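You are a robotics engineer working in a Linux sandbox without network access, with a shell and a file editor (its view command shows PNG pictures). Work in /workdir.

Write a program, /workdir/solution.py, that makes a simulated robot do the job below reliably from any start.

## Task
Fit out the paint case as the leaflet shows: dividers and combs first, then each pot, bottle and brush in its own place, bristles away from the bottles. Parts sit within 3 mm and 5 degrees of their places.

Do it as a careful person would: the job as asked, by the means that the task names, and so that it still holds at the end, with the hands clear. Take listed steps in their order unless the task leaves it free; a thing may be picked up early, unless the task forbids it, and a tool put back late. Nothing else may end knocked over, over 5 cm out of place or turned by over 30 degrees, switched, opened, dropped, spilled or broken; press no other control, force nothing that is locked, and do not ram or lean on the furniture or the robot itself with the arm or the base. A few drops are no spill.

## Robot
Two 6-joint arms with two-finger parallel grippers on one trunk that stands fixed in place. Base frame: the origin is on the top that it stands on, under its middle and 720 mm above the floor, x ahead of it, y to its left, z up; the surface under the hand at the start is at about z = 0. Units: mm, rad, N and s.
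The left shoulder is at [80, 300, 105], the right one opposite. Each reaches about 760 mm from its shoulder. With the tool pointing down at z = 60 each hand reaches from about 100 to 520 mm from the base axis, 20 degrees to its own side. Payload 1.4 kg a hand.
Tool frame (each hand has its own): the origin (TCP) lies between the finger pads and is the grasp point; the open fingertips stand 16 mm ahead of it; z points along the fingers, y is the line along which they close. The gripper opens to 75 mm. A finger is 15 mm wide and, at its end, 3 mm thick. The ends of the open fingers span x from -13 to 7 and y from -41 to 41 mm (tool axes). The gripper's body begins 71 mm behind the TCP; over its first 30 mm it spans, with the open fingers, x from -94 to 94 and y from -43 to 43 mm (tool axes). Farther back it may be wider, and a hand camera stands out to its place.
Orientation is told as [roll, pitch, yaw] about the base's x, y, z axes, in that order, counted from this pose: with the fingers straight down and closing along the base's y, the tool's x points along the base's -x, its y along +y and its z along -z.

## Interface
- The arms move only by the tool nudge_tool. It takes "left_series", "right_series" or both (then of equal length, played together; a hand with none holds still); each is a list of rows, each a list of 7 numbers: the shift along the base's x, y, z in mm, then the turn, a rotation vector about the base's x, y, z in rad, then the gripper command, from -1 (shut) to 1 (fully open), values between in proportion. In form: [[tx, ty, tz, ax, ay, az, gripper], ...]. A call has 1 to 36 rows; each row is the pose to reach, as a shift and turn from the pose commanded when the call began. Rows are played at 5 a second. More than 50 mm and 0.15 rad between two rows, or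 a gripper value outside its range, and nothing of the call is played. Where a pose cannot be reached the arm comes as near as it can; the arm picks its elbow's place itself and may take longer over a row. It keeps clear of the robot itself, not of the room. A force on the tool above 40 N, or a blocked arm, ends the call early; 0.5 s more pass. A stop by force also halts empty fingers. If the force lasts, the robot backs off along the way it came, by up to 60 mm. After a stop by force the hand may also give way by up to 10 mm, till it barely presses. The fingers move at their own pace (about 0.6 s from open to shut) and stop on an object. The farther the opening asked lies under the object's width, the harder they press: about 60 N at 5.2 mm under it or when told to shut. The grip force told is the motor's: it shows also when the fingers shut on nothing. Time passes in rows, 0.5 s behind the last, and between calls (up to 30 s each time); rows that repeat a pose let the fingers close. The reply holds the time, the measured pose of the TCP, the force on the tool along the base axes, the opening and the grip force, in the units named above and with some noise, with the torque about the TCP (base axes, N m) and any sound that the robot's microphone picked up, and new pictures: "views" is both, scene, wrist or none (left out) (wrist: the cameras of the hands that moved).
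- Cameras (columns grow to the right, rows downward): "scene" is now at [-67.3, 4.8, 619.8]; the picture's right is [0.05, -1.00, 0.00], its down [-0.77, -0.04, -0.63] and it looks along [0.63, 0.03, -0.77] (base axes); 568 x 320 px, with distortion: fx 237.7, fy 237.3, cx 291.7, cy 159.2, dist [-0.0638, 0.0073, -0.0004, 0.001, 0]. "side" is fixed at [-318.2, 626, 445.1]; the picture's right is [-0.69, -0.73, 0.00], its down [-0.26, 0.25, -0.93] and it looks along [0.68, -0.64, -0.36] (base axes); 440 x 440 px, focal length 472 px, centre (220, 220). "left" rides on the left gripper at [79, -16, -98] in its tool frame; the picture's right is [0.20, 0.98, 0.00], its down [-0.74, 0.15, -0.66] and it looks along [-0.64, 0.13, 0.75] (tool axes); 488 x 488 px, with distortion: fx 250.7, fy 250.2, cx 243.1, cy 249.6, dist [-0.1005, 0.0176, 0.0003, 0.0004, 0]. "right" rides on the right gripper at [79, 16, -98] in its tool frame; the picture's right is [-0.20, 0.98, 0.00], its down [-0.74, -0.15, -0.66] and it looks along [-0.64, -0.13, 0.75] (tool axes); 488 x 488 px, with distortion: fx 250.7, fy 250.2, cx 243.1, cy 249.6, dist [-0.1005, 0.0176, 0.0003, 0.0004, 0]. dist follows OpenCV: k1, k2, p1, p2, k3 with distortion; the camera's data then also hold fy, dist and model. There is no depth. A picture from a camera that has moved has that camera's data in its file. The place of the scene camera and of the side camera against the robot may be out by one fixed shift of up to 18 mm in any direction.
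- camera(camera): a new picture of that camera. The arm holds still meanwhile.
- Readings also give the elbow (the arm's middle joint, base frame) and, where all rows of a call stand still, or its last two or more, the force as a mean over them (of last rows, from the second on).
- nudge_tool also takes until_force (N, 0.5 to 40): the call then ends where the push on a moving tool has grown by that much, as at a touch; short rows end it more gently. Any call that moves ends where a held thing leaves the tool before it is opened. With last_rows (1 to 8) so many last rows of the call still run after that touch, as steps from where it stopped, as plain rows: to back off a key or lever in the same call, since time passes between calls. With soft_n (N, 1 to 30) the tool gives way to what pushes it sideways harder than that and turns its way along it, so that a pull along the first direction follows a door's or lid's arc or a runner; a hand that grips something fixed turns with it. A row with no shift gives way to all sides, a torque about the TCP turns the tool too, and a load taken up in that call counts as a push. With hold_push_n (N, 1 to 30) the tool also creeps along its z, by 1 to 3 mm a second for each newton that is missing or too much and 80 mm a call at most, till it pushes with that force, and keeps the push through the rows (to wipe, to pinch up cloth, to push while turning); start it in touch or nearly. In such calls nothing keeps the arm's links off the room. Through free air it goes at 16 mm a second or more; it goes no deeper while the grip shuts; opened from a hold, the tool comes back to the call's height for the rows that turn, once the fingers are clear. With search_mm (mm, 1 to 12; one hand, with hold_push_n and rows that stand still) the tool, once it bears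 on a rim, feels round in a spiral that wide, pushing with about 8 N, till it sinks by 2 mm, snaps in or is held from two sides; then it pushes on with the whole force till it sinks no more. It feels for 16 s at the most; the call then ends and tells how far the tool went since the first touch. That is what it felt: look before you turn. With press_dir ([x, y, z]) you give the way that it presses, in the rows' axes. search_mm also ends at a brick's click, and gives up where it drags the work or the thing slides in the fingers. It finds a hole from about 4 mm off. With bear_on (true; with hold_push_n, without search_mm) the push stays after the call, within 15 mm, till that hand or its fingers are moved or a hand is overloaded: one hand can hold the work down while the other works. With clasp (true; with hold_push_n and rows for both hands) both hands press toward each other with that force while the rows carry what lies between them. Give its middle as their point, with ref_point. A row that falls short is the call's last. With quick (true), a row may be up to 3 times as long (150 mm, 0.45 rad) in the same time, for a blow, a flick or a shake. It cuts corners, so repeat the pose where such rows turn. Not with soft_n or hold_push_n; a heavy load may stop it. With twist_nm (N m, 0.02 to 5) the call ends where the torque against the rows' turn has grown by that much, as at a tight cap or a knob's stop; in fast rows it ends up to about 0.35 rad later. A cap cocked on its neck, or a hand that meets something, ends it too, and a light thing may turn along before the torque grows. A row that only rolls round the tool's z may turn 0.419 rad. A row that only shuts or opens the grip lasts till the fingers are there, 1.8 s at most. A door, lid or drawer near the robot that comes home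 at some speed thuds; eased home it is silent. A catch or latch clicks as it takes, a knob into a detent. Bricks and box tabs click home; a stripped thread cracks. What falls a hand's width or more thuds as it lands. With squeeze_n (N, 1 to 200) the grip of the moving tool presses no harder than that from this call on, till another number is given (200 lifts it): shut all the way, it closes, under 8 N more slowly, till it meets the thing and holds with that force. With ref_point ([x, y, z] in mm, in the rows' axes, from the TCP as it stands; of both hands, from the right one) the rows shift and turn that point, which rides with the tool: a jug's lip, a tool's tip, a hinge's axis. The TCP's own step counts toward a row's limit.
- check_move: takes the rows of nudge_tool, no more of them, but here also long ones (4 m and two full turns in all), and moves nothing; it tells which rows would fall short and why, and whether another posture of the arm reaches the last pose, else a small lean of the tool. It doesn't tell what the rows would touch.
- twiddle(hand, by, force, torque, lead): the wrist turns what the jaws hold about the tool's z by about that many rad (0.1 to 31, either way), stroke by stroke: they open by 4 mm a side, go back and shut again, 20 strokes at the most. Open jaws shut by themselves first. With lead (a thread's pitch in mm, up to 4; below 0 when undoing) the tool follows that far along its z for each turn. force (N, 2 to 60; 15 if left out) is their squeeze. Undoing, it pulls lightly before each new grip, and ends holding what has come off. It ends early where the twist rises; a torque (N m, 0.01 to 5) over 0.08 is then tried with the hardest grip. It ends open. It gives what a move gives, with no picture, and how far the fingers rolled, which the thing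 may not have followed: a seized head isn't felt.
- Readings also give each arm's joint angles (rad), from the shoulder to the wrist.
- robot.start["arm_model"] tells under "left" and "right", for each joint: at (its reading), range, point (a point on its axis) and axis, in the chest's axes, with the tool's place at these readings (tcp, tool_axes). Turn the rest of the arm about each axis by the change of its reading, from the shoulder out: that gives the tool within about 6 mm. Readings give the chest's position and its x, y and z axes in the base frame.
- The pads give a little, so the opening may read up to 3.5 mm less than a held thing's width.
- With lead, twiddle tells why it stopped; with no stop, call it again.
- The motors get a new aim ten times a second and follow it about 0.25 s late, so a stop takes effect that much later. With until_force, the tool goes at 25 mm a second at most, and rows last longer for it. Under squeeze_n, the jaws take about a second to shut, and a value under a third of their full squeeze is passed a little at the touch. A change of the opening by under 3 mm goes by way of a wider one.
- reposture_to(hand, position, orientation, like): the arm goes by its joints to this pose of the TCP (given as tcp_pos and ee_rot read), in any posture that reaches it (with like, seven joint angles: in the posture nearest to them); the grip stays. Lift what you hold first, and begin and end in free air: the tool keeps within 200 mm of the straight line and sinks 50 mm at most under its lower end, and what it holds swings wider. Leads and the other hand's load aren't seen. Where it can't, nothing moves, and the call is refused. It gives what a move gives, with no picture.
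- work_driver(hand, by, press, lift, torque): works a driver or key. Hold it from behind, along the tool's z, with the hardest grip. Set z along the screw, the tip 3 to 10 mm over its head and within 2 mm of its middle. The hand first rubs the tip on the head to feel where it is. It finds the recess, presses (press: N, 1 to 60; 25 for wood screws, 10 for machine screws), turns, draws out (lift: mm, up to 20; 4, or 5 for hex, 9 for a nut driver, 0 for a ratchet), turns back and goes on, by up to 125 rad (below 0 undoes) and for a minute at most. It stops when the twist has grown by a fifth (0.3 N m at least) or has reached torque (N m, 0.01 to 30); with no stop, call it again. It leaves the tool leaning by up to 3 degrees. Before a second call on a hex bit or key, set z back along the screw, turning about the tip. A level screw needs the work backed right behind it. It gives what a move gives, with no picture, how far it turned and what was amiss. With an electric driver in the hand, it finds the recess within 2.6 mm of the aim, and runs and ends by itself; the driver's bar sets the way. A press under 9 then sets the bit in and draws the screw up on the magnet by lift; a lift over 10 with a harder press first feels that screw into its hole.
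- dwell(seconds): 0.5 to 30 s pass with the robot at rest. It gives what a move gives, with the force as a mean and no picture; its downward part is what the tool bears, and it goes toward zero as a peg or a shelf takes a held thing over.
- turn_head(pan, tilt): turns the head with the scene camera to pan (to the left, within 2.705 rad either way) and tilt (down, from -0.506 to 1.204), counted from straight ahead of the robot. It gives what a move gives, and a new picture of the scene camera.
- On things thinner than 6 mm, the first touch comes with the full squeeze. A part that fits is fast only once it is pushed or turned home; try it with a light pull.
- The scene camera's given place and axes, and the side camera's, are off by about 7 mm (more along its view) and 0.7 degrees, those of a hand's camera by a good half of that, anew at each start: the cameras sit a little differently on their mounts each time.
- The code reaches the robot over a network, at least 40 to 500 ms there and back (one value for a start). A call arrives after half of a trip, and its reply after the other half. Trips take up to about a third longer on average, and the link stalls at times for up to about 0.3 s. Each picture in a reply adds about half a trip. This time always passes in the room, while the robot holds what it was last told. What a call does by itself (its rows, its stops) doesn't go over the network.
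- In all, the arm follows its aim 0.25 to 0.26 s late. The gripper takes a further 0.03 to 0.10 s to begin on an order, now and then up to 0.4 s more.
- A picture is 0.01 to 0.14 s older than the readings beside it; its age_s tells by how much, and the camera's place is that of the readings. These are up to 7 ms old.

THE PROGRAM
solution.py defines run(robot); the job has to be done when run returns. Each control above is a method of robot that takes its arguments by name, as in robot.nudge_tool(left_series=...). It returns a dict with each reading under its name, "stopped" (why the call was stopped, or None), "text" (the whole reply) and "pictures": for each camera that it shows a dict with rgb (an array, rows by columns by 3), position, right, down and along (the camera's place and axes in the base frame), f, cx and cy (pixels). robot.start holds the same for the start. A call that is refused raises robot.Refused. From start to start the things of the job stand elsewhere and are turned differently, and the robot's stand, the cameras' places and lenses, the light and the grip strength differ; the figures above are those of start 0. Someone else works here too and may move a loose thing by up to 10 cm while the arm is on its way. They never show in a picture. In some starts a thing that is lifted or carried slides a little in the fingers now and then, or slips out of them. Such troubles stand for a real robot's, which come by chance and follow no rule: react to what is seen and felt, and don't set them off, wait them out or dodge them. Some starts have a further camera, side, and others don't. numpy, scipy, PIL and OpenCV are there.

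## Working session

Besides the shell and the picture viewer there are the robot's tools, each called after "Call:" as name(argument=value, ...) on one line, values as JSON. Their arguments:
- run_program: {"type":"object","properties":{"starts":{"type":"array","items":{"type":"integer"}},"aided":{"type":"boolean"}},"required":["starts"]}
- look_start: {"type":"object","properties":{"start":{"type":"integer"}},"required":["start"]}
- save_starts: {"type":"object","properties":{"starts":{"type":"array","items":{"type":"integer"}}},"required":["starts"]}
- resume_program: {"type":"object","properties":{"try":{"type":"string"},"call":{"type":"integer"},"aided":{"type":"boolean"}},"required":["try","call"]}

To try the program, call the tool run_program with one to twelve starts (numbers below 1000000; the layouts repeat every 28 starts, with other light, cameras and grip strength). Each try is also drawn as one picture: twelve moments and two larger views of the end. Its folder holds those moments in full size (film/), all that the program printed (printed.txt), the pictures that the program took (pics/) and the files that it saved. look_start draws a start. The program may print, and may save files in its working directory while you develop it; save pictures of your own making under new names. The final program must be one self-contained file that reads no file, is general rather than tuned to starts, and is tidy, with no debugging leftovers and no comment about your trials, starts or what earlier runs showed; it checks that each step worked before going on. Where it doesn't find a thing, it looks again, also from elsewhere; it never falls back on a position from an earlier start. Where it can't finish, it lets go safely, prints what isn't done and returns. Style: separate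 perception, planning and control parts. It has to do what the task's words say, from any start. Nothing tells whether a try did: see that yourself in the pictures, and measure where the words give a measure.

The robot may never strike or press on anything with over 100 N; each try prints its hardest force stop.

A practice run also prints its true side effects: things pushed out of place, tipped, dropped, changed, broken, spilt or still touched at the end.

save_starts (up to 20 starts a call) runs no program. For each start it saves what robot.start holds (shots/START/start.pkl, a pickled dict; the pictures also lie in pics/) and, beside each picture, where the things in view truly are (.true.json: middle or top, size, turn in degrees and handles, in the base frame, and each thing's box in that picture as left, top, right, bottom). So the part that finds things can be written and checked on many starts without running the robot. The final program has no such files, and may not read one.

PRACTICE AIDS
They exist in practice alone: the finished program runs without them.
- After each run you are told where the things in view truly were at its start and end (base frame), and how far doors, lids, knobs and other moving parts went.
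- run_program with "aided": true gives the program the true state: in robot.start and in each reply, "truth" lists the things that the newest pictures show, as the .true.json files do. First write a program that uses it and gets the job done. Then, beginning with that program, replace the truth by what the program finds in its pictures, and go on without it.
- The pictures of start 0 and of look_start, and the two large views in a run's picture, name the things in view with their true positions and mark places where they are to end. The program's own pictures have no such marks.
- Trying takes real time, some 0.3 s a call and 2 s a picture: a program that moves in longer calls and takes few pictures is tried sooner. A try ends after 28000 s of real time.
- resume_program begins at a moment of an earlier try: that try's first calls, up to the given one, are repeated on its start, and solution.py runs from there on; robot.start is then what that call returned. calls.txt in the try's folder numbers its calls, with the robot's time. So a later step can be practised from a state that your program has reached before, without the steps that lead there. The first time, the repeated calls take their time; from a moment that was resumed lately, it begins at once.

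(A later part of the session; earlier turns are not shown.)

```bash
cd /workdir; cat src/45*
```

```text
# =============================================================================
# Perception: fitting shapes to pictures
# =============================================================================

Sighting = collections.namedtuple("Sighting", "pose edges colour score shown")
NOTHING = Sighting(None, 0.0, 0.0, 0.0, 0.0)

# How well the poses of things are known: deviations along and about their own axes.
BEHIND_CASE = (20, 30, 3, 0.003, 0.02, 0.06)
IN_HAND = (6, 0.3, 7, 0.005, 0.12, 0.006)
AS_GRIPPED = (2.5, 0.3, 2.5, 0.005, 0.015, 0.006)
IN_OTHER_HAND = (5, 5, 4, 0.03, 0.03, 0.03)
IN_SLOT = (3, 1, 1, 0.08, 0.01, 0.02)
IN_PLACE = (2, 2, 3, 0.03, 0.03, 0.02)
NEAR_PLACE = (6, 6, 10, 0.12, 0.08, 0.08)
SEATED = (2.5, 2.5, 0.25, 0.002, 0.002, 0.006)


def resting_doubt(thing, attitude, shift=10.0, turn=0.08):
    """The deviations of a thing that rests on the table in an attitude."""
    up = np.abs(attitude[2, :3]) > 0.5
    return np.r_[np.where(up, 3, shift), np.where(up, turn, 0.01) * (1, 1, 0.1 if thing.round else 1)]


def fallen_doubt(thing):
    """The deviations of a part that is lodged any way up."""
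    sway = min(0.25, 14 / thing.shape.radius)
    return np.array([7, 7, 7, *((0.2, 0.2, 0.001) if thing.round else (0.25 if thing.flat else 0.001, sway, sway))])


def thinned(count, most):
    return RANDOM.permutation(count)[:most]


def visible_edges(view, shape, pose):
    """The shape's edge points and directions, in its own frame, that the view should show."""
    points, directions = shape.edges(apply(inverse(pose), view.eye))
    placed = apply(pose, points)
    length = view.normals(placed, directions @ pose[:3, :3].T)[2]
    keep = view.sees(placed) & (length * norm(placed - view.eye) > 0.2 * view.focal[0])
    return points[keep], directions[keep]


class Pattern:
    """What a view should show of a shape near a pose: edges, coloured points, and points just outside."""

    def __init__(self, view, shape, pose, most=120):
        self.view, self.pose, self.pivot = view, pose, shape.middle
        eye = apply(inverse(pose), view.eye)
        points, directions = visible_edges(view, shape, pose)
        beside = unit(np.cross(directions, points - eye)) * max(4, 2.5 * norm(shape.middle - eye) / view.focal[0])
        outside = np.vstack([points + beside, points - beside])
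        outside = outside[~shape.hides(eye, 3 * outside - 2 * eye, 1.5) & view.sees(apply(pose, outside))]
        self.outside = outside[thinned(len(outside), most // 2)]
        kept = thinned(len(points), most)
        self.points, self.directions = points[kept], directions[kept]
        facing = {name: own[~shape.hides(eye, own)] for name, own in shape.paint.items()}
        seen = {name: own[view.sees(apply(pose, own))] for name, own in facing.items()}
        total = sum(map(len, seen.values()))
        self.shown = total / max(1, sum(map(len, facing.values())))
        self.paint = {name: (len(own) / total, own[thinned(len(own), most // 2)])
                      for name, own in seen.items() if len(own)}
        self.enough = len(points) >= 12 and len(outside) > 0

    def mistaken(self, twins):
        """Whether the colour of a twin shows more than the shape's own."""
        for name in set(self.paint) & set(twins):
            pixels = self.view.project(apply(self.pose, self.paint[name][1]))
            shares = {twin: look_up(self.view.colour(twin), pixels).mean() for twin in twins}
            return max(shares.values()) > shares[name] + 0.15
        return False

    def score(self, motions, level):
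        """Agreement of edges, of colours, and of the table around, for each motion of the shape in its own frame."""
        view = self.view
        turns = (self.pose[:3, :3] @ Rotation.from_rotvec(motions[:, 3:]).as_matrix()).transpose(0, 2, 1)
        origins = apply(self.pose, motions[:, None, :3] + self.pivot)

        def pixels(points):
            return view.project((points - self.pivot) @ turns + origins)

        def share(maps, at, layers=0):
            return (look_up(maps, at, layers) * view.contains(at, 0)).mean(1)

        at = pixels(self.points)
        along = pixels(self.points + 0.1 * self.directions) - at
        around, colour = pixels(self.outside), np.zeros(len(motions))
        for name, (weight, points) in self.paint.items():
            maps = view.colour(name, level)
            colour += weight * (share(maps, pixels(points)) - 0.5 * share(maps, around))
        return share(view.edges(level), at, layer_of(along)), colour, 0.3 * share(view.colour("grey", level), around)


def search(view, shape, pose, doubt, tint, modes=6):
    """The likeliest few motions (own frame) of a shape whose pose is known to within doubt, best first."""
    pattern = Pattern(view, shape, pose)
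    if not pattern.enough:
        return []
    pixels_per_mm = view.focal[0] / np.median(norm(apply(pose, pattern.points) - view.eye))
    lever = np.r_[np.ones(3), np.full(3, 0.6 * shape.radius)]
    blur = (doubt * lever).max() * pixels_per_mm

    def merit(steps, step):
        level = int(np.clip(np.log2(max(step * blur, 1) / 1.5), 0, LEVELS - 1))
        return (1, tint, tint) @ np.array(pattern.score(steps * doubt, level)) - 0.008 * (steps ** 2).sum(1)

    steps = 1.2 * RANDOM.normal(size=(int(np.clip(blur * 80, 200, 1500)), 6))
    steps, best = steps[np.argsort(-merit(steps, 0.3))], []
    while len(steps) and len(best) < modes:
        best.append(steps[0])
        steps = steps[norm((steps - steps[0]) * doubt * lever) * pixels_per_mm > max(0.5 * blur, 3)]
    best, step = np.array(best), 0.45
    while True:
        stride = np.minimum(step * blur / pixels_per_mm / (doubt * lever), 0.6)
        tries = best[:, None] + stride * RANDOM.normal(size=(len(best), 90, 6)) * np.linspace(0, 1.2, 90)[:, None]
        merits = merit(tries.reshape(-1, 6), step).reshape(len(best), -1)
        order = np.argsort(-merits.max(1))[:max(2, len(best) - 1)]
        best, step = tries[np.arange(len(best)), merits.argmax(1)][order], step * 0.6
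        if step * blur < 0.6:
            return best[:2] * doubt


def edge_step(view, placed, directions, reach, basis, rising=False):
    """How edge points move across the picture with a twist in the basis, how far they should, and their weights."""
    pixels, normals, _ = view.normals(placed, directions)
    offsets, strength = find_edges(view.tone, pixels, normals, reach, rising)
    slope = np.stack([((view.project(placed + 0.01 * axis) - pixels) * normals).sum(1) / 0.01
                      for axis in basis[:3, :3].T], 1)
    rates = np.c_[slope, np.cross(apply(inverse(basis), placed), slope)]
    return rates, offsets, strength / (strength + 5) * view.contains(pixels)


def robust_step(rates, offsets, weights, motion, doubt, reach):
    """The change of a motion that fits the edges, with the motion's size held by its doubt."""
    step = np.zeros(len(motion))
    for scale in (0.7, 0.4, 0.3, 0.3):
        trust = weights / (1 + ((offsets - rates @ step) / max(0.6, reach * scale)) ** 2) ** 2
        step = np.linalg.solve((rates.T * trust) @ rates + np.diag(doubt ** -2.0),
                               (rates.T * trust) @ offsets - motion / doubt ** 2)
    return step


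def fit(view, shape, pose, doubt, tint, motion):
    """Draws the shape's edges onto the picture's, beginning with a motion from the pose."""
    for reaches in ((4, 3, 3), (2.5, 2, 2, 1.5)):
        points, directions = visible_edges(view, shape, pose @ twist(motion, shape.middle))
        if len(points) < 12:
            return NOTHING
        for reach in reaches:
            now = pose @ twist(motion, shape.middle)
            basis = frame(apply(now, shape.middle), pose[:3, :3])
            rates, offsets, weights = edge_step(view, apply(now, points), directions @ now[:3, :3].T, reach, basis)
            motion = motion + robust_step(rates, offsets, weights, motion, doubt, reach)
    now = pose @ twist(motion, shape.middle)
    pattern = Pattern(view, shape, now, 400)
    if not pattern.enough or tint and pattern.mistaken(shape.twins):
        return NOTHING
    clear, colour, alone = np.ravel(pattern.score(np.zeros((1, 6)), 0))
    fresh = view.is_fresh(*view.normals(apply(now, points), directions @ now[:3, :3].T)[:2])
    edges = np.mean(fresh * (weights > 0) * (np.abs(offsets) < 1)) / max(fresh.mean(), 0.75)
    score = clear + 0.5 * edges + tint * (colour + alone - 0.7 * (1 - pattern.shown))
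    return Sighting(now, edges, colour, score - 0.008 * ((motion / doubt) ** 2).sum(), pattern.shown)


def locate(view, shape, pose, doubt, tint=1.0):
    """The best sighting of a shape near a pose.

    doubt holds the six deviations in the shape's own frame; tint is how much colours count beside edges.
    """
    doubt = np.asarray(doubt, float)
    motions = [np.zeros(6), *search(view, shape, pose, doubt, tint)]
    return best_of([fit(view, shape, pose, doubt, tint, motion) for motion in motions])


def support(view, shape, pose):
    """By how much length in the picture the edges of a shape that show outweigh those that should and don't."""
    points, directions = visible_edges(view, shape, pose)
    pixels, normals, length = view.normals(apply(pose, points), directions @ pose[:3, :3].T)
    offsets, strength = find_edges(view.tone, pixels, normals, 2)
    return np.where((strength > 2) & (np.abs(offsets) < 0.8), 1, -1) @ (length * view.is_fresh(pixels, normals))


def best_of(sightings):
    return max([NOTHING, *sightings], key=lambda sighting: sighting.score)


def main_colour(shape):
    return max(shape.paint, key=lambda name: len(shape.paint[name]))


def hunches(view, shape, height, turns, area, count=16):
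    """Poses on the table, within an area ((x0, x1), (y0, y1)), where the shape's colour has its footprint."""
    cell = 4.0
    colour = main_colour(shape)
    painted = shape.paint[colour]
    middle, tall = (painted.min(0) + painted.max(0)) / 2, np.ptp(painted[:, 2])
    xs, ys = (np.arange(*span, cell) for span in area)
    points = grid(xs, ys, [height + middle[2]])
    pixels, seen = view.project(points).reshape(len(xs), len(ys), 2), view.sees(points).reshape(len(xs), len(ys))
    match = seen * sample(view.colour(colour)[0], pixels)
    grey = np.where(seen, sample(view.colour("grey")[0], pixels), np.float32(0.5))
    smear = 10 + 0.4 * tall
    reach = int((norm(np.ptp(painted[:, :2], axis=0)) / 2 + smear + 14) / cell)
    around = grid(*[np.arange(-reach, reach + 1) * cell] * 2)
    footprint = cKDTree((painted - middle)[:, :2])
    yaws = np.arange(0, np.pi, np.clip(12 / shape.radius, 0.08, 0.3)) if turns <= 2 else np.zeros(1)
    scores = []
    for yaw in yaws:
        beyond = footprint.query(around @ rot(yaw * Z)[:2, :2])[0].reshape(2 * reach + 1, -1)
        inner, outer = (mask / mask.sum() for mask in (beyond < 7, (beyond > smear) & (beyond < smear + 14)))
        filled = cv2.filter2D(match, -1, inner - 0.5 * outer, borderType=cv2.BORDER_CONSTANT)
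        scores.append(filled * np.maximum(0.1 + cv2.filter2D(grey, -1, outer - 0.4 * inner), 0.02))
    scores, found = np.array(scores), []
    least = max(0.02, 0.2 * scores.max())
    while len(found) < count and scores.max() > least:
        k, i, j = np.unravel_index(scores.argmax(), scores.shape)
        found.append((xs[i], ys[j], yaws[k]))
        near = np.hypot(xs[:, None] - xs[i], ys - ys[j]) < max(25, 0.4 * shape.radius)
        scores[np.abs(np.sin(yaws - yaws[k])) < 0.45] *= ~near
    return [planar(x, y, yaw + flip, height) @ planar(*-middle[:2])
            for x, y, yaw in found for flip in ((0, np.pi) if turns == 1 else (0,))]


def likeliest(view, shape, poses, doubt, count):
    """Sightings from the few most promising of many rough poses."""
    def promise(pose):
        pattern = Pattern(view, shape, pose, 50)
        if not pattern.enough:
            return 0.0
        return sum(pattern.score(RANDOM.normal(size=(300, 6)) * doubt, 1)).max() + 0.7 * pattern.shown

    return [locate(view, shape, pose, doubt) for pose in sorted(poses, key=promise, reverse=True)[:count]]


def hunt(view, clues, shape, thing, area, attitude=SAME):
    """Sightings of a thing's shape at rest anywhere in an area of the table. Hunches come from the view clues."""
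    laid = Group([(shape, attitude)])
    height, turns = thing.resting(attitude, 0, 0, 0)[2, 3], thing.turns if attitude is SAME else 1
    poses = [pose @ attitude for pose in hunches(clues, laid, height, turns, area)]
    return likeliest(view, shape, poses, resting_doubt(thing, attitude, 7, 0.1), 4)



# =============================================================================
# Perception: a part that lies any way up
# =============================================================================

ASPECTS = np.unique(unit(grid(*[np.arange(-1.5, 2)] * 3)).round(6), axis=0) @ rot((0.1, 0.15, 0.2))
CHANCE = (0.22, 0.28, 0.3, 0.3)  # how clear an edge may look by chance, at each level of sharpness


@functools.cache
def aspects(shape, count=64):
    """The shape's edges from each of the aspects: points about its middle, and directions scaled by their share."""
    rows = []
    for way in ASPECTS:
        points, directions = shape.edges(shape.middle + 220 * way)
        kept = np.resize(thinned(len(points), count), count)
        rows.append((points[kept] - shape.middle, directions[kept] * len(points) / count))
    return np.array(rows, np.float32).transpose(1, 0, 2, 3)


class Swarm:
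    """Many guesses at the pose of a part within an area. They climb towards the edges in several views."""

    CELL = 5.0

    def __init__(self, views, part, area):
        self.views, self.part, self.shape = views, part, part.shape
        axes = [np.arange(*span, self.CELL) for span in (*area, (2, 85))]
        self.cells, self.counts = grid(*axes), [len(axis) for axis in axes]
        self.seen = [np.r_[view.sees(self.cells), False] for view in views]
        clues = [np.where(seen[:-1], look_up(self.clue(view), view.project(self.cells)), 0.12)
                 for view, seen in zip(views, self.seen)]
        self.clues = np.r_[np.prod(clues, 0) ** (1 / len(views)), 0] * np.any(self.seen, 0)

    def clue(self, view):
        """Where the part may show in a view. Wood is told from wood by its edges."""
        if self.part.flat:
            return 0.02 + view.busy()
        return (0.03 + view.colour(main_colour(self.shape), 2)) * (0.4 + view.busy())

    def cell_of(self, points):
        index = np.rint((points - self.cells[0]) / self.CELL).astype(int)
        index[..., 2] = np.maximum(index[..., 2], 0)
        inside = ((index >= 0) & (index < self.counts)).all(-1)
        return np.where(inside, index @ (self.counts[1] * self.counts[2], self.counts[2], 1), -1)

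    def scatter(self, count):
        """Guesses that cover the clues well, and mostly rest on the table or in the case."""
        painted = self.shape.paint[main_colour(self.shape)] - self.shape.middle
        attitudes = Rotation.from_matrix([pose[:3, :3] for pose in (*self.part.attitudes, ROLLED[3])])
        tilts = RANDOM.normal(size=(count, 3)) * RANDOM.choice((0.02, 0.12, 0.4), (count, 1))
        turns = (Rotation.from_rotvec(RANDOM.uniform(-np.pi, np.pi, (count, 1)) * Z) * Rotation.from_rotvec(tilts)
                 * attitudes[RANDOM.integers(len(attitudes), size=count)]).as_matrix()
        chances = self.clues[:-1] ** 3
        middles = RANDOM.choice(self.cells, count, p=chances / chances.sum()) + 3 * RANDOM.normal(size=(count, 3))
        middles -= (turns @ RANDOM.choice(painted, count)[..., None])[..., 0]
        depths = -(turns[:, 2] @ (self.shape.corners - self.shape.middle).T).min(1)
        middles[:, 2] = depths + RANDOM.choice((0, FLOOR, 27, RIM), count, p=(0.45, 0.35, 0.08, 0.12))
        cover = self.clues[self.cell_of(middles[:, None] + RANDOM.choice(painted, 16) @ turns.transpose(0, 2, 1))]
        kept = np.argsort(-np.sqrt(cover).mean(1))[:count // 8]
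        return middles[kept], turns[kept]

    def evidence(self, middles, turns, level):
        """For each guess, by how much length in the pictures its edges show better than by chance."""
        total = np.zeros(len(middles))
        for view, seen in zip(self.views, self.seen):
            aspect = (((view.eye - middles)[:, None] @ turns)[:, 0] @ ASPECTS.T).argmax(1)
            points, directions = aspects(self.shape)[:, aspect] @ turns.transpose(0, 2, 1)
            points += middles[:, None]
            pixels = view.project(points)
            along = (view.project(points + 0.02 * directions) - pixels) / 0.02
            clear = look_up(view.edges(level), pixels, layer_of(along)) - CHANCE[level]
            total += (clear * norm(along) * seen[self.cell_of(points)]).sum(1)
        return total

    def climb(self, middles, turns, stride, tries, level, kept):
        """Lets each guess try some steps and take the best; gives the best of the guesses that result."""
        lever = np.maximum(norm(self.shape.size * (1 - np.eye(3))) / 2, 16)
        best = self.evidence(middles, turns, level)
        for _ in range(tries):
            steps = RANDOM.normal(size=(len(middles), 6)) * stride * RANDOM.uniform(0.2, 1.2, (len(middles), 1))
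            moved, turned = middles + steps[:, :3], turns @ Rotation.from_rotvec(steps[:, 3:] / lever).as_matrix()
            merit = self.evidence(moved, turned, level)
            better = merit > best
            middles[better], turns[better], best[better] = moved[better], turned[better], merit[better]
        order = np.argsort(-best)[:kept]
        return middles[order], turns[order]

    def poses(self):
        if not self.clues.any():
            return []
        middles, turns = self.scatter(100000)
        for stage in ((0, 0, 3, 2000), (5, 6, 3, 600), (4, 12, 2, 150), (3, 30, 2, 30)):
            middles, turns = self.climb(middles, turns, *stage)
        others = [rot(np.pi * axis) for axis in (0 * X, X, Y, Z)]
        middles, turns = np.tile(middles, (len(others), 1)), np.vstack([turns @ other for other in others])
        for stage in ((3, 25, 2, 60), (2, 40, 1, 24), (1, 60, 1, 12)):
            middles, turns = self.climb(middles, turns, *stage)
        return [frame(middle, turn) @ frame(-self.shape.middle) for middle, turn in zip(middles, turns)]
```

```bash
cd /workdir; cat src/50* src/55*
```

```text
# =============================================================================
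# Perception: where a hand and its camera truly are
# =============================================================================

# The outline of a finger as the hand's camera sees it: (x, y outward from the pad, z).
FINGER_OUTLINE = np.array([[(6.4, 2.4, 15.3), (6.1, 3.65, 10), (6.2, 7.4, -11.6), (6.3, 20.2, -42)],
                           [(-3.9, 0, 15.3), (-10.8, 0, 10), (-25.2, 0, -11.6), (-42.6, 0, -42)]])


def finger_edges(opening):
    """Points and directions of both fingers' outlines, running so that the dark finger is on one side."""
    points, directions = [], []
    for side in (-1, 1):
        outer, inner = (FINGER_OUTLINE + opening / 2 * Y) * (1, side, 1)
        line = np.vstack([outer[::-1], inner])[::-side]
        for a, b in zip(line, line[1:]):
            points.append(spread(a, b, 2.0))
            directions.append(np.tile(unit(b - a), (len(points[-1]), 1)))
    return np.vstack(points), np.vstack(directions)


def fit_mount(pictures, opening, hand):
    """The camera's pose in the tool frame, from the fingers in pictures taken at one opening."""
    nominal = CAMERA_MOUNT[hand]
    view = View(dict(pictures[0], rgb=np.mean([picture["rgb"] for picture in pictures], 0)), nominal)
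    points, directions = finger_edges(opening)
    doubt, basis = np.array([4, 4, 5, 0.004, 0.004, 0.004]), frame(nominal[:3, 3])
    results = []
    for shift in grid((-4, 0, 4), (-4, 0, 4), (-6, 0, 6)):
        motion = np.r_[nominal[:3, :3] @ shift, 0, 0, 0]
        for reach in (9, 6, 4, 3, 2, 2):
            moved = twist(motion, basis[:3, 3])
            rates, offsets, weights = edge_step(view, apply(moved, points), directions @ moved[:3, :3].T,
                                                reach, basis, rising=True)
            motion = motion + robust_step(rates, offsets, 3 * weights, motion, doubt, reach)
        results.append((np.mean(weights * np.exp(-(offsets / 0.7) ** 2)), motion))
    return inverse(twist(max(results, key=lambda result: result[0])[1], basis[:3, 3])) @ nominal


class Calibration:
    """Turns an arm's joint readings into true poses. It is learnt from views of the case."""

    def __init__(self, hand):
        self.hand, self.mount = hand, CAMERA_MOUNT[hand]
        self.base, self.offsets, self.flange = np.eye(4), np.zeros(6), np.eye(4)

    def tool(self, q):
        return self.base @ forward(q + self.offsets, self.hand) @ self.flange

    def joints(self, tool):
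        """The readings at which the tool truly has this pose, or None."""
        q = joint_angles(inverse(self.base) @ tool @ inverse(self.flange), self.hand)
        return None if q is None else q - self.offsets

    def learn(self, sightings, case, doubt):
        """Fits sightings (joints, the case in the camera's frame). Gives the case's pose and the misfits."""
        def misfits(values):
            self.offsets, self.flange = values[:6], twist(values[6:12])
            zeroing = difference(forward(HOME + self.offsets, self.hand), forward(HOME, self.hand))[:3]
            self.base = frame(zeroing + values[12:15])
            moved = case @ planar(*values[15:])
            return np.array([difference(self.tool(q), moved @ inverse(self.mount @ seen)) * (1, 1, 1, 200, 200, 200)
                             for q, seen in sightings])

        doubts = np.r_[[0.01] * 3, [0.04] * 3, [1.0] * 3, [0.007] * 3, [3.0] * 3, doubt]
        fitted = least_squares(lambda values: np.r_[misfits(values * doubts).ravel(), values], np.zeros(18),
                               loss="soft_l1", f_scale=2.0, diff_step=1e-3, max_nfev=25).x * doubts
        return case @ planar(*fitted[15:]), np.abs(misfits(fitted)).max(1)


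# =============================================================================
# Perception: what stands where
# =============================================================================

AREA = ((-20, 620), (-650, 900))
WORKPLACE = 490  # how far it reaches to either side of the case
ANY_BRUSH = brush_shape()


def convincing(sighting):
    """Whether a sighting from a hand's camera can be acted on."""
    return sighting.edges > 0.55 and sighting.score > 1.1 or sighting.edges > 0.67 and sighting.score > 0.8


def striking(sighting):
    """Whether it is good enough for a thing that might be anywhere."""
    return sighting.edges > 0.7 and sighting.score > 1.45


def at_rest(thing, pose):
    """How a thing would rest near a pose, and the doubt about that. A part may be lodged any way up."""
    if thing.round and pose[2, 2] < 0.95:
        pose = pose @ planar(0, 0, np.arctan2(-pose[2, 1], -pose[2, 0]))
    for attitude in thing.attitudes:
        resting = thing.resting(attitude, *apply(pose, thing.shape.middle)[:2], heading(pose @ inverse(attitude)))
        gaps = apply(pose, thing.shape.corners) - apply(resting, thing.shape.corners)
        if not thing.kind or gaps[:, 2].mean() < 9 and norm(gaps - gaps.mean(0)).max() < 6:
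            return resting, resting_doubt(thing, attitude)
    return pose, fallen_doubt(thing)


def right_way_round(view, thing, sighting):
    """Tries the half turns of a flat part that may have tumbled. They differ only in the notches, which may be hidden."""
    if not thing.flat or sighting.edges < 0.5 or not (thing.dropped or thing.fallen(sighting.pose)):
        return sighting
    turns = [twist(np.r_[0, 0, 0, np.pi * axis], thing.shape.middle) for axis in (X, Y, Z)[:4 // thing.turns - 1]]
    others = [locate(view, thing.shape, sighting.pose @ turn, IN_PLACE) for turn in turns]
    return max([sighting, *(other for other in others if other.edges > 0.5)],
               key=lambda seen: support(view, thing.shape, seen.pose) + 8 * (seen is sighting))


class World:
    """All that is known of the things."""

    def __init__(self):
        self.case, self.leaflet = Thing("case", CASE), Thing("leaflet", LEAFLET_ROOM)
        self.stand, self.rack = Thing("stand", STAND, 2), Thing("divider rack", RACK, 2)
        self.brush_rack = Thing("brush rack", BRUSH_RACK)
        self.parts, self.decoys = leaflet_parts(), []
        self.area, self.bounds = AREA, [(TRUNK, SAME), (WALL, SAME)]
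        self.things = [self.case, self.leaflet, self.rack, self.stand, self.brush_rack, *self.parts]
        for kind, holder, seats in (("long", self.stand, [planar(0, 0, 0, 5)]), ("brush", self.brush_rack, BRUSH_SEATS),
                                    ("short", self.rack, [planar(0, y, 0, 5) for y in RACK_SLOTS])):
            for part, seat in zip(self.of_kind(kind), seats):
                part.holder, part.seat, part.sure = holder, seat, True

    def of_kind(self, kind):
        return [part for part in self.parts if part.kind == kind]

    def contents(self, holder):
        return [part for part in self.parts if part.holder is holder]

    def assembly(self, thing, without=None):
        """The shape of a thing with all that it holds. The order of the brushes on their rack is left open."""
        members = [(ANY_BRUSH if thing is self.brush_rack else part.shape, part.seat)
                   for part in self.contents(thing) if part is not without]
        return Group([(thing.shape, SAME), *members]) if members else thing.shape

    def solids(self, without=()):
        without = list(without)
        return [(thing.shape, thing.pose) for thing in self.things if thing.known and thing not in without]

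    def standing(self):
        return [thing for thing in self.things if thing.holder is None]

    def settled(self, thing):
        """The things that are sure, apart from one and what it holds."""
        return [other for other in self.things
                if other.known and thing not in (other, other.holder) and (other.holder or other).sure]

    def possible(self, thing, pose):
        """Whether a thing in this pose would be within the workplace, rest on something, and stick into nothing."""
        def gaps(points):
            solids = [(other.shape, inverse(other.pose)) for other in self.settled(thing)]
            return np.min([points[:, 2] + 4.5, *(shape.distance(apply(back, points)) for shape, back in solids)], 0)

        middle = thing.shape.middle
        core = apply(pose, middle + (thing.bulk - middle) * (0.9, 0.2 if thing.flat else 0.8, 0.8))
        within_area = all(low < at < high for at, (low, high) in zip(apply(pose, middle), self.area))
        resting = not thing.kind or gaps(apply(pose, thing.bulk)).min() < 14
        return within_area and resting and np.mean(gaps(core) < -1.5) < 0.15

    def seek(self, view, thing, area, close=True):
        """The best sighting of a thing anywhere in an area. Only a close view can tell how a part is lodged."""
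        shape = self.assembly(thing)
        solids = [(other.shape, other.pose) for other in self.settled(thing) if other is not self.case]
        clues = view.covered(solids + [(LEAFLET, self.leaflet.pose)] if self.leaflet.known else solids)
        sightings = hunt(view, clues, shape, thing, area)
        if thing.kind and not any(striking(seen) and self.possible(thing, seen.pose) for seen in sightings):
            if close:
                sightings += [seen for seen in hunt_fallen(view, clues, thing, area) if seen.edges > 0.75]
            elif thing.dropped and len(thing.attitudes) > 1:
                sightings += hunt(view, clues, shape, thing, area, thing.attitudes[1])
        best = best_of([seen for seen in sightings if seen.pose is not None and self.possible(thing, seen.pose)])
        return right_way_round(view, thing, best) if close else best

    def survey(self, view):
        """Looks for the things that aren't known in a picture from the head."""
        for shape, pose in self.decoys:
            view.cover(shape, pose)
        for thing in self.things:
            if thing.known:
                view.cover(LEAFLET if thing is self.leaflet else thing.shape, thing.pose)
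        later = {"bottle": 1, "comb": 2}
        for thing in sorted(self.missing(), key=lambda thing: later.get(thing.kind, 0)):
            if thing is not self.leaflet:
                shape, sighting = self.assembly(thing), self.seek(view, thing, self.area, close=False)
            elif self.case.known:
                poses = [self.case.pose @ planar(135, y) for y in (0, -60)]
                shape, sighting = LEAFLET, best_of([locate(view, LEAFLET, pose, BEHIND_CASE) for pose in poses])
            else:
                continue
            if sighting.score > 1.15:
                note("found", thing.name, sighting.pose[:3, 3], sighting.edges, sighting.score)
                self.stand_up(thing, sighting.pose)
                view.cover(shape, sighting.pose)

    def stand_up(self, thing, pose):
        """Notes a thing as resting on the table; of a rack's two turns, the one that faces away from the robot."""
        pose = at_rest(thing, pose)[0]
        thing.put(pose @ planar(0, 0, np.pi) if thing is self.rack and pose[0, 0] < 0 else pose)
        if thing is self.case:
            self.area = AREA[0], about(pose[1, 3], 2 * WORKPLACE)
            self.bounds = [(TRUNK, SAME), (WALL, SAME), (NEXT_DOOR, planar(*pose[:2, 3]))]

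    def forget(self, thing):
        """Notes that a thing isn't where it was thought to be."""
        if thing.known and not thing.holder:
            self.decoys.append((self.assembly(thing), thing.pose))
        thing.holder = thing.seat = None

    def sort_brushes(self, view):
        """Tells by their colours where the brushes lie on their rack, and which way round."""
        rack, brushes = self.brush_rack, self.contents(self.brush_rack)
        flip = twist(np.array([0, 0, 0, 0, 0, np.pi]), BRUSH_RACK.middle)
        jitter = RANDOM.normal(size=(100, 6)) * (3, 1, 1, 0, 0, 0.01)

        def merit(brush, seat):
            pattern = Pattern(view, brush.shape, rack.pose @ seat)
            return sum(pattern.score(jitter, 0)).max() if pattern.enough else 0.0

        options = {(brush, k): max(((merit(brush, way), way) for way in (seat, flip @ BRUSH_SEATS[-1 - k])),
                                   key=lambda option: option[0])
                   for brush in brushes for k, seat in enumerate(BRUSH_SEATS)}
        order = max(itertools.permutations(range(len(BRUSH_SEATS)), len(brushes)),
                    key=lambda slots: sum(options[pair][0] for pair in zip(brushes, slots)))
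        for pair in zip(brushes, order):
            pair[0].seat = options[pair][1]
        note("brushes", order, np.array([[options[b, y][0] for y in range(4)] for b in brushes]).ravel(), [b.seat[0, 0] for b in brushes])

    def free_places(self, part):
        taken = [other.place for other in self.contents(self.case) if other is not part]
        return [place for place in part.places if all(norm((place - other)[:3, 3]) > 1 for other in taken)]

    def missing(self):
        return [thing for thing in self.standing() if not thing.known]

    def correct(self, case):
        """Moves all that stands on the table along with a better pose of the case."""
        change = case @ inverse(self.case.pose)
        change = frame(apply(change, self.case.pose[:3, 3]) - self.case.pose[:3, 3])
        for thing in self.standing():
            if thing.known:
                thing.put(change @ thing.pose)
        self.case.put(case)
```

```bash
cd /workdir; cat src/60*
```

```text
# =============================================================================
# Planning: room to move
# =============================================================================

AMPLE = 40.0
LINK_RADIUS, UPPER_ARM_RADIUS = 42.0, 35.0
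FINGER_BULK = {side: shape.cloud(6) for side, shape in FINGERS.items()}
PALM_BULK = PALM.cloud(18)
TUCKED = np.array([0, 0.05, 1.55, 1.4, np.pi / 2, 0])
PARKED = np.array([-2.2, 0.5, 1.15, 1.4, np.pi / 2, 0])


class Room:
    """Tells how far an arm, with its load, keeps from everything else.

    The other arm is parked, unless its posture and opening are given.
    """

    def __init__(self, world, arm, opening, load=None, seat=None, without=(), other=(PARKED, FULL_OPENING)):
        self.arm = arm
        solids = [*world.solids([load, *without]), *world.bounds, (SHOULDER[arm.hand], SAME),
                  (SHOULDER_ROOM[arm.other.hand], SAME), *arm.other.solids(*other)]
        self.solids = [(shape, inverse(pose)) for shape, pose in solids]
        self.balls = np.array([(*apply(pose, shape.middle), shape.radius) for shape, pose in solids])
        camera = CAMERA_MOUNT[arm.hand][:3, 3]
        bracket = np.linspace(camera + (3, 0, -3), (0, 0, -110), 4)
        plain = [points + side * opening / 2 * Y for side, points in FINGER_BULK.items()] + [PALM_BULK]
        self.sway = 0.0  # how far a long load's end may swing if it turns in the fingers
        if load:
            plain.append(apply(seat, load.bulk))
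            self.sway = 0.16 * max(0.0, norm(plain[-1]).max() - 60)
        self.points = np.vstack([bracket, *plain])
        self.radii = np.r_[[20.0] * len(bracket), np.zeros(len(self.points) - len(bracket))]
        # A few hubs stand for the points around them, to rule most of them out quickly.
        self.hubs = np.unique(np.floor(self.points / 45), axis=0, return_index=True)[1]
        spans, self.hub_of = cKDTree(self.points[self.hubs]).query(self.points)
        self.spans = spans + self.radii

    def at(self, q):
        joints = chain(q, self.arm.hand)[1]
        links = np.vstack([np.linspace(joints[2], joints[3], 5), joints[4]])
        points = apply(self.arm.calibration.tool(q), self.points)
        hubs = np.vstack([points[self.hubs], links])
        above = np.minimum(points[:, 2], from_line(points, *joints[1:3]) - UPPER_ARM_RADIUS)
        least = min(AMPLE + self.sway, (above - self.radii).min(), links[:, 2].min() - LINK_RADIUS)
        gaps = norm(self.balls[:, None, :3] - hubs).min(1) - self.balls[:, 3] - self.spans.max()
        for shape, back in itertools.compress(self.solids, gaps < least):
            distances = shape.distance(apply(back, hubs))
            if shape is not SHOULDER[self.arm.hand]:
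                least = min(least, distances[-len(links):].min() - LINK_RADIUS)
            near = distances[self.hub_of] - self.spans < least
            if near.any():
                least = min(least, (shape.distance(apply(back, points[near])) - self.radii[near]).min())
        return least

    def along(self, postures):
        """The least room along postures, as far as the first that has none."""
        least = AMPLE
        for q in postures:
            least = min(least, self.at(q)) if least > 0 else least
        return least

    def from_body(self, q):
        """How far the hand keeps from the trunk, the shoulders and its own upper arm."""
        tool, joints = chain(q, self.arm.hand)
        points = apply(tool, self.points)
        gaps = [shape.distance(points) for shape in (TRUNK, *SHOULDER.values())]
        gaps.append(from_line(points, *joints[1:3]) - UPPER_ARM_RADIUS)
        return (np.min(gaps, 0) - self.radii).min()


def steps_between(a, b, hand, shift, turn):
    """Postures from a (left out) to b, no farther apart at the tool than shift and turn."""
    poses = [forward(q, hand) for q in np.linspace(a, b, 7)]
    motions = np.array([difference(*pair) for pair in zip(poses, poses[1:])])
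    turning = max(6 * norm(motions[:, 3:]).max(), np.abs(b - a).max())
    count = int(max(6 * norm(motions[:, :3]).max() / shift, turning / turn)) + 1
    return list(np.linspace(a, b, count + 1)[1:])


def stopovers(arm, start, goal):
    """Growing sets of postures by way of which an arm may get from one posture to another."""
    shoulder, ends = np.eye(6)[1], (start, goal)
    tucks = [np.r_[q[0], TUCKED[1:]] for q in ends]
    postures = [q - lift * shoulder for q in (*ends, *tucks) for lift in (0.12, 0.25, 0.4)]
    yield postures
    postures += [arm.calibration.joints(raised(arm.calibration.tool(q), up)) for q in ends for up in (40, 90, 150)]
    for _ in range(3):
        for share in RANDOM.uniform(-0.3, 1.3, 25).clip(0, 1):
            near = start + share * (goal - start) + RANDOM.normal(size=6) * (0.25, 0.2, 0.3, 0.25, 0.15, 0.5)
            postures.append(near - 0.2 * shoulder)
        yield [q for q in postures if joint_margin(q) > 0.1]


def shortest_way(postures, clear):
    """The shortest chain of postures from the first to the second whose legs are all clear, or None."""
    lengths = norm((postures[:, None] - postures) * (2, 2, 2, 1, 1, 0.7)) + 0.05
    while True:
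        way, onward = [0], dijkstra(lengths, indices=1, return_predecessors=True)[1]
        while way[-1] > 1 or way == [0]:
            way.append(onward[way[-1]])
        if way[-1] < 0:
            return None
        blocked = next(((a, b) for a, b in zip(way, way[1:]) if not clear(*map(tuple, postures[sorted((a, b))]))), None)
        if blocked is None:
            return postures[way]
        lengths[blocked] = lengths[blocked[::-1]] = np.inf


def plan_route(room, goal):
    """Postures that lead from where the arm is to the goal by a clear way, or else None.

    Near its ends the way may be as narrow as they are. Where there is no other, a narrower way will do.
    """
    arm, ends = room.arm, (room.arm.q, goal)
    at_ends = np.array([room.at(q) for q in ends])
    end_points = np.array([forward(q, arm.hand)[:3, 3] for q in ends])

    @functools.cache
    def gaps(q):
        return room.at(np.array(q)), norm(end_points - forward(np.array(q), arm.hand)[:3, 3])

    def clear(q, extra, slack):
        gap, from_ends = gaps(q)
        return gap + slack >= min(25 + extra, (at_ends + (0.15 + extra / 70) * from_ends).min() - 2)

    @functools.cache
    def leg(a, b):
        steps = steps_between(np.array(a), np.array(b), arm.hand, 20, 0.08)
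        return [tuple(q) for q in (*steps[::-4], *steps)]

    sets = [np.array([*ends, *others]) for others in stopovers(arm, *ends)]
    for size, *needs in ((0, room.sway, 0), (1, room.sway, 0), (2, room.sway / 2, 0), (2, 0, 0), (2, 0, 6), (3, 0, 12)):
        postures = sets[size][[clear(tuple(q), *needs) for q in sets[size]]]
        way = shortest_way(postures, lambda a, b: all(clear(q, *needs) for q in leg(a, b)))
        if way is not None:
            return list(way[1:])
    return None


# =============================================================================
# Planning: viewpoints, grips and stances
# =============================================================================

LEANS = (0.15, 0.0, 0.3, 0.45, 0.6, 0.75, 0.9, -0.2, -0.4)
LOOK_BACK = 60.0
HOVER = 30.0
LIFT = 25.0
RELAY_COST = 3.0
HANDS_APART = 12.0
# A part goes from source to target: its place, a spot on the way (relay), or a pose in the air where the other hand
# takes it in the grip onward.
Transfer = collections.namedtuple("Transfer", "cost arm grip source target relay onward", defaults=[None])
NO_TRANSFER = Transfer(np.inf, None, None, None, None, False)


def strain(q):
    """How awkward a posture is; infinite where it is out of reach."""
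    margin = joint_margin(q)
    if margin < 0.06:
        return np.inf
    spare = (UPPER_ARM + FOREARM) * (1 - np.cos((q[2] - ELBOW_BEND) / 2))  # how much farther the arm could stretch
    if spare < 6:
        return np.inf
    return (10 * max(0.0, 0.3 - margin) ** 2 + (max(0.0, 40 - spare) / 25) ** 2
            + 0.1 * abs(q[5]) + 0.2 * abs(q[4] - np.pi / 2) + 2 * max(0.0, q[0] - 1.2))


def backed_off(tool, distance):
    return tool @ frame(-distance * Z)


def in_field(camera, points):
    local = apply(inverse(camera), points)
    return (np.abs(local[:, :2]) < 0.9 * local[:, 2:]).all(1)


def viewpoints(world, arm, points, count, distance):
    """Differing postures, well clear of everything, in which the hand's camera sees the points from about so far."""
    room, mount = Room(world, arm, FULL_OPENING), arm.calibration.mount
    base, middle = arm.base * (1, 1, 0), points.mean(0)
    azimuth, span = np.arctan2(*(middle - base)[1::-1]), norm(middle - base)
    gripper, found = gripper_shape(FULL_OPENING), []
    for _ in range(900):
        radius = np.clip(span + RANDOM.uniform(-170, 30), 230, 520)
        position = base + radius * circle(1, azimuth + RANDOM.normal() * 0.2)[0] + RANDOM.uniform(125, 230) * Z
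        tool = hand_pose(position, np.arctan2(*(middle - position)[1::-1]) + RANDOM.normal() * 0.5,
                         RANDOM.uniform(-0.1, 0.7), RANDOM.normal() * 0.2)
        q = arm.calibration.joints(tool)
        if joint_margin(q) > 0.12:
            seen = in_field(tool @ mount, points) & ~gripper.hides(mount[:3, 3], apply(inverse(tool), points), 3.0)
            found.append((seen.mean() * min(1.0, distance / norm(points - (tool @ mount)[:3, 3]).mean()), q))
    chosen = []
    while found and len(chosen) < count:
        merits = [merit * min([0.7] + [norm(q - other) for other in chosen]) for merit, q in found]
        q = found.pop(int(np.argmax(merits)))[1]
        if room.at(q) > 30:
            chosen.append(q)
    return chosen


def grips_of(part):
    """The ways to grip a part: their costs, and the tool's pose in the part's frame."""
    return [(cost + 2 * (lean - LEANS[0]) ** 2, hand_pose(point, yaw, lean))
            for point, cost in part.grips.items() for yaw in (0, np.pi)[:2 - part.round] for lean in LEANS]


def righting_grips():
    """Ways to grip a fallen pot or bottle, from any side."""
    return [(0.02 * abs(z - 36), backed_off(hand_pose((0, 0, z), 0, lean), 7))
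            for z in (16, 26, 36, 44) for lean in np.linspace(-2.4, 2.4, 33)]


def passing_grips(part):
    """Ways to grip a fallen flat part near an end, by its edges or from below, that leave its top to the other hand."""
    grips, middle = [], part.shape.middle
    for attitude, x, yaw, lean in itertools.product(ROLLED[1:], (-1, 1), (0, np.pi), LEANS):
        half = abs(attitude[2, :3] @ part.shape.size) / 2
        tips = (x * min(part.shape.size[0] / 2 - 6, 67.5), 0, max(0.7 - half + 7 * abs(np.sin(lean)), half - 11))
        grips.append((2 * lean ** 2, frame(middle) @ inverse(attitude) @ backed_off(hand_pose(tips, yaw, lean), 15.5)))
    return grips


def meeting_poses(giver, grip, onward):
    """Poses in the air in which two hands can hold a part, each from its own side."""
    side = np.sign(giver.base[1])
    u, _, v = np.linalg.svd(np.outer((0, -side, -1), grip[:3, 2]) + np.outer((0, side, -1), onward[:3, 2]))
    turn = u @ np.diag([1, 1, np.linalg.det(u @ v)]) @ v
    return [frame(position, rot(RANDOM.normal(size=3) * 0.4) @ turn) @ frame(-onward[:3, 3])
            for position in RANDOM.uniform((200, -90, 150), (400, 90, 260), (80, 3))]


def narrowness(clear):
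    return 0.04 * max(0.0, 8 - clear) ** 2 if clear >= 0.2 else np.inf


def best_stance(room, courses, grip, wanted=None):
    """The cost and the first pose of the best of a part's courses. It is gripped or let go at that pose.

    At the course's last pose, the hand's camera should see the points that are wanted.
    """
    arm, rated = room.arm, []
    for course in courses:
        tools = [pose @ grip for pose in course]
        if tools[0][2, 2] < -0.3 and strain(arm.calibration.joints(tools[0])) < np.inf:
            postures = [arm.calibration.joints(tool) for tool in (backed_off(tools[0], LOOK_BACK), *tools)]
            cost = max(map(strain, postures))
            if cost < np.inf:
                for snag in arm.snags:
                    cost += max(0.0, 1.5 - 3 * norm(postures[:2] - snag).min())
                    cost += 0.7 * (norm(difference(arm.calibration.tool(snag), tools[0])[:3]) < 90)
                if wanted is not None:
                    cost += 4 * max(0.0, 0.5 - in_field(tools[-1] @ arm.calibration.mount, wanted).mean())
                rated.append((cost, course[0], postures))
    best = (np.inf, None)
    for cost, pose, postures in sorted(rated, key=lambda row: row[0]):
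        if cost >= best[0]:
            break
        cost += narrowness(room.along([postures[1], postures[0], *postures[2:], *np.linspace(*postures[:2], 5)[2:4]]))
        if cost < best[0]:
            from_body = min(map(room.from_body, postures[:2]))
            cost += 0.03 * max(0.0, 54 - from_body)
            doubtful = from_body < 90 and (arm.snags or arm.other.snags)
            if cost < best[0] and (not doubtful or arm.admits(*postures[:2])):
                best = cost, pose
    return best


def fittest(ways, stance, count=6):
    """The few best of the ways (cost, arm, grip) to take a stance, each with the stance's cost and pose."""
    rated = [(cost + own, arm, grip, pose) for cost, arm, grip in ways for own, pose in [stance(arm, grip)]]
    return sorted((way for way in rated if way[0] < np.inf), key=lambda way: way[0])[:count]


class MovePlanner:
    """Chooses the arm, the grip and the stances that bring a part to its place, or to a spot on the way."""

    def __init__(self, world, arms, part):
        self.world, self.arms, self.part, case = world, arms, part, world.case.pose
        self.rooms = functools.cache(lambda arm, span: Room(world, arm, span + part.gap, without=[part]))
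        self.ways = sorted(((cost, arm, grip) for arm in arms for cost, grip in grips_of(part)), key=lambda way: way[0])
        self.entries = {arm: [case @ [place, way_in(part, place, side_of(arm, case @ place))[0].poses[0], over(part, place)]
                              for place in turned(part, [part.place])] for arm in arms}
        self.landmarks = apply(case, CASE.edge_points[::20])

    def room(self, arm, grip):
        return self.rooms(arm, self.part.span(grip))

    def standing(self, arm, grip, pose=None):
        """The best stance at the part, where it is or in another pose."""
        poses = turned(self.part, [self.part.pose if pose is None else pose])
        return best_stance(self.room(arm, grip), [(own, raised(own, LIFT)) for own in poses], grip)

    def fitting(self, arm, grip):
        return best_stance(self.room(arm, grip), self.entries[arm], grip, self.landmarks)

    def direct(self):
        best = NO_TRANSFER
        for cost, arm, grip in self.ways:
            taking, source = self.standing(arm, grip) if cost < best.cost else (np.inf, None)
            if cost + taking < best.cost:
                leaving, target = self.fitting(arm, grip)
                if cost + taking + leaving < best.cost:
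                    best = Transfer(cost + taking + leaving, arm, grip, source, target, False)
        return best

    def above_table(self, ways):
        """Those of the ways that suit the part as it stands on the table."""
        def clear(arm, grip):
            room = self.room(arm, grip)
            return (apply(grip, room.points)[:, 2] - room.radii).min() + self.part.rest

        return [(cost, arm, grip) for cost, arm, grip in ways if clear(arm, grip) > 0.3 + 5 * self.part.round]

    def relay(self, ways, takers, attitude=SAME):
        """A transfer in one of the ways to a free spot, where the part rests in an attitude and the takers can grip it."""
        part, givers = self.part, fittest(ways, self.standing)
        if not givers or not takers:
            return NO_TRANSFER

        def rough(spot, cost, arm, grip, _):
            tools = [raised(spot @ turn @ grip, 50) for turn in part.symmetries[::1 + part.turns // 8]]
            return cost + min([np.inf] + [strain(arm.calibration.joints(tool)) for tool in tools if tool[2, 2] < -0.55])

        spots = sorted(free_spots(self.world, part, attitude),
                       key=lambda spot: sum(min(rough(spot, *way) for way in group) for group in (givers, takers)))
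        best = NO_TRANSFER
        for count, spot in enumerate(spots[:30]):
            if count >= 6 and best.arm:
                break
            onward = min(cost + self.standing(arm, grip, spot)[0] for cost, arm, grip, _ in takers)
            for cost, arm, grip, source in givers:
                leaving, target = self.standing(arm, grip, spot) if cost + onward < best.cost else (np.inf, None)
                if cost + leaving + onward < best.cost:
                    best = Transfer(cost + leaving + onward, arm, grip, source, target, True)
        return best

    def righting(self, takers):
        """A transfer that stands a fallen part up, or else lays it where that can be done."""
        ways = [(cost, arm, grip) for arm in self.arms for cost, grip in righting_grips()]
        upright = self.above_table(ways)
        standing_up = self.relay(upright, takers)
        slanted = [(*way, None) for way in upright if way[0] < 0.01 and way[2][2, 2] > -0.75]
        laying = NO_TRANSFER if standing_up.cost < RELAY_COST + 2 else self.relay(ways, slanted, LYING)
        return laying if laying.cost + 2 * RELAY_COST < standing_up.cost else standing_up

    def meeting(self, giver, grip, onward):
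        """The cost and the pose of the best meeting in the air, at which the other hand takes the part."""
        part, taker, span = self.part, giver.other, self.part.span(grip)

        def postures(pose):
            return [arm.calibration.joints(backed_off(pose @ own, back))
                    for arm, own in ((giver, grip), (taker, onward)) for back in (0, LOOK_BACK)]

        rated = sorted(((sum(map(strain, postures(pose))) / 2, pose) for pose in meeting_poses(giver, grip, onward)),
                       key=lambda row: row[0])
        for cost, pose in itertools.takewhile(lambda row: row[0] < np.inf, rated[:4]):
            giving, _, *taking = postures(pose)
            room = Room(self.world, giver, span, part, inverse(grip), other=(taking[1], part.width))
            if room.at(giving) > HANDS_APART:
                clear = Room(self.world, taker, part.width + part.gap, without=[part], other=(giving, span)).along(taking)
                if clear > HANDS_APART:
                    return cost + 0.05 * (AMPLE - clear), pose
        return np.inf, None

    def passing(self):
        """A transfer that lifts a fallen flat part and hands it to the other arm, the right way up."""
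        ways = [(cost, arm, grip) for arm in self.arms for cost, grip in passing_grips(self.part)]
        givers, best = fittest(ways, self.standing, 10), NO_TRANSFER
        takers = [(cost + min(self.fitting(arm, grip)[0], RELAY_COST + 2), arm, grip) for cost, arm, grip in self.ways
                  if any(arm is giver[1].other for giver in givers)]
        pairs = sorted(itertools.product(givers, takers), key=lambda pair: pair[0][0] + pair[1][0])
        for (cost, giver, grip, source), (own, taker, onward) in pairs:
            if taker is not giver and cost + own + 1.5 < best.cost and norm((grip - onward)[:3, 3]) > 30:
                meeting, pose = self.meeting(giver, grip, onward)
                if cost + own + meeting < best.cost:
                    best = Transfer(cost + own + meeting, giver, grip, source, pose, True, onward)
        return best

    def best(self):
        part, direct = self.part, self.direct()
        if direct.cost < RELAY_COST + 1:
            return direct
        ways, fallen = self.above_table(self.ways), not part.holder and part.fallen(part.pose)
        takers = fittest(ways, self.fitting)
        relay = self.righting(takers) if part.round and part.fallen(part.pose) else self.relay(ways, takers)
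        if part.flat and fallen and relay.cost > RELAY_COST:
            relay = min(relay, self.passing(), key=lambda transfer: transfer.cost)
        return relay if relay.cost + RELAY_COST < direct.cost else direct


def plan_setting_down(world, part):
    """A free spot on the table, near the hand, where the held part can be stood or else laid; or None."""
    planner, stances = MovePlanner(world, [part.holder], part), []
    for attitude in part.attitudes:
        for spot in sorted(free_spots(world, part, attitude), key=lambda spot: norm(difference(part.pose, spot)[:2])):
            stances.append(planner.standing(part.holder, part.grip, spot))
            if sum(cost < np.inf for cost, _ in stances) == 15:
                break
        if any(cost < np.inf for cost, _ in stances):
            return min(stances, key=lambda stance: stance[0])[1]
    return None


def free_spots(world, part, attitude, count=150):
    """Poses on the table in which the part would rest clear of all else: well clear, where there is room for that."""
    solids = [(shape, inverse(pose)) for shape, pose in [*world.solids([part]), *world.bounds]]
    right, left = np.clip((-420, 560), *about(world.case.pose[1, 3], 2 * (WORKPLACE - 130)))
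    spots = []
    for margin in (35, 15):
        for x, y, yaw in RANDOM.uniform((120, right, -np.pi), (500, left, np.pi), (10 * count * (len(spots) < 10), 3)):
            pose = part.resting(attitude, x, y, yaw)
            bulk = apply(pose, part.bulk[::max(1, len(part.bulk) // 40)])
            if len(spots) < count and right < bulk[:, 1].min() and bulk[:, 1].max() < left:
                if all(shape.distance(apply(back, bulk)).min() > margin for shape, back in solids):
                    spots.append(pose)
    return spots


def turned(thing, poses):
    return [pose @ symmetry for pose in poses for symmetry in thing.symmetries]


# =============================================================================
# Planning: the way into a place
# =============================================================================

# A step leads a part through poses in the case. It has worked once the part's point at mark is no more than
# slack too high. Until then it is begun anew, moved aside by each of the shifts.
Step = collections.namedtuple("Step", "poses mark slack shifts")


def side_of(arm, pose):
    return 1 if arm.base[1] > pose[1, 3] else -1


def over(part, place):
    return raised(place, part.mouth - place[2, 3] + HOVER)


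def way_in(part, place, side):
    """The steps that lead a part well into its place; the first is in free air.

    A tight part goes in tipped, so that one edge finds the slot and the slope draws the rest after it.
    It is tipped towards the arm, whose side of the place is given. A soft arm that bears on something
    drifts outward, so the outer corner leads.
    """
    axes = levelled(place, 0) if part.kind == "bottle" else planar(*place[:2, 3])
    corner = {"long": (-2.5, 139 * side, 0), "short": (33.5, 2.5 * side, 0), "comb": (48, 6 * side, 0),
              "bottle": (16, 0, 0)}.get(part.kind, (0, 0, 0))
    foot = raised(axes, place[2, 3])

    def about_corner(motion):
        return foot @ twist(np.array(motion, float), corner) @ inverse(foot)

    def at(height, x=0.0, y=0.0, tip_x=0.0, tip_y=0.0, yaw=0.0):
        """The corner so high above the mouth and so far aside; tips lower the +x end and the arm's side."""
        return about_corner((x, side * y, part.mouth + height - place[2, 3], -side * tip_y, tip_x, side * yaw)) @ place

    def step(*poses, mark=corner, slack=3.0, shifts=()):
        return Step(poses, apply(inverse(place) @ foot, mark), slack, shifts)

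    def either_way(*motions):
        return [about_corner(size * sign * np.array(motion)) for size in (2, 4) for motion in motions for sign in (1, -1)]

    along_x, along_y = (1, 0, 0, 0, 0, 0), (0, 1, 0, 0, 0, 0)
    if part.kind == "long":
        far = (-2.5, -139 * side, 0)
        inward = [about_corner((x, -side * y, 0, 0, 0, 0)) for x, y in ((0, 2), (2, 1), (-2, 1), (4, 3), (-4, 3))]
        return [step(at(3, 1.2, -2.2, -0.2, 0.045)),
                step(at(-6, 1.2, -2.2, -0.2, 0.045), slack=3.5, shifts=inward),
                step(at(-5, 0, 1.5, -0.16, 0.025), at(-5, 0, 1.5, -0.16, -0.01, 0.005), at(-8, 0, 1, -0.06, -0.01),
                     mark=far, slack=6, shifts=[about_corner((0, 2 * side, 0, 0, 0, 0)), *either_way((0, 0, 0, 0, 0, 0.004))]),
                step(at(-16), mark=far, slack=6)]
    if part.kind == "short":
        return [step(at(3, -2.2, -1.2, 0, 0.18)),
                step(at(-7.5, -2.2, -1.2, 0, 0.14), slack=4.2, shifts=either_way(along_y, along_x)),
                step(at(-10, -1), at(-14, 1.5), at(-24, 1), slack=4, shifts=either_way(along_x))]
    if part.kind == "comb":
        return [step(at(3, -2.5, -1.2, 0.045, 0.12)),
                step(at(-6.5, -2.5, -1.2, 0.045, 0.12), slack=4, shifts=either_way(along_y, along_x)),
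                step(at(-6.5, 2, 0, 0.045, 0.06), at(-8.5, 1.5), mark=(-48, 0, 0), slack=5,
                     shifts=either_way(along_x, (0, 0, 0, 0, 0, 0.01)))]
    if part.kind == "bottle":
        return [step(at(3, -1.5, 0, 0.1)),
                step(at(-3, -1.5, 0, 0.1), at(-11, 0.5, 0, 0.06), slack=5, shifts=either_way(along_x, along_y))]
    if part.kind == "pot":
        return [step(at(4)), step(at(-11), slack=5, shifts=either_way(along_y, along_x))]
    return [step(at(4)), step(at(-6), slack=5.5, shifts=either_way(along_x))]
```

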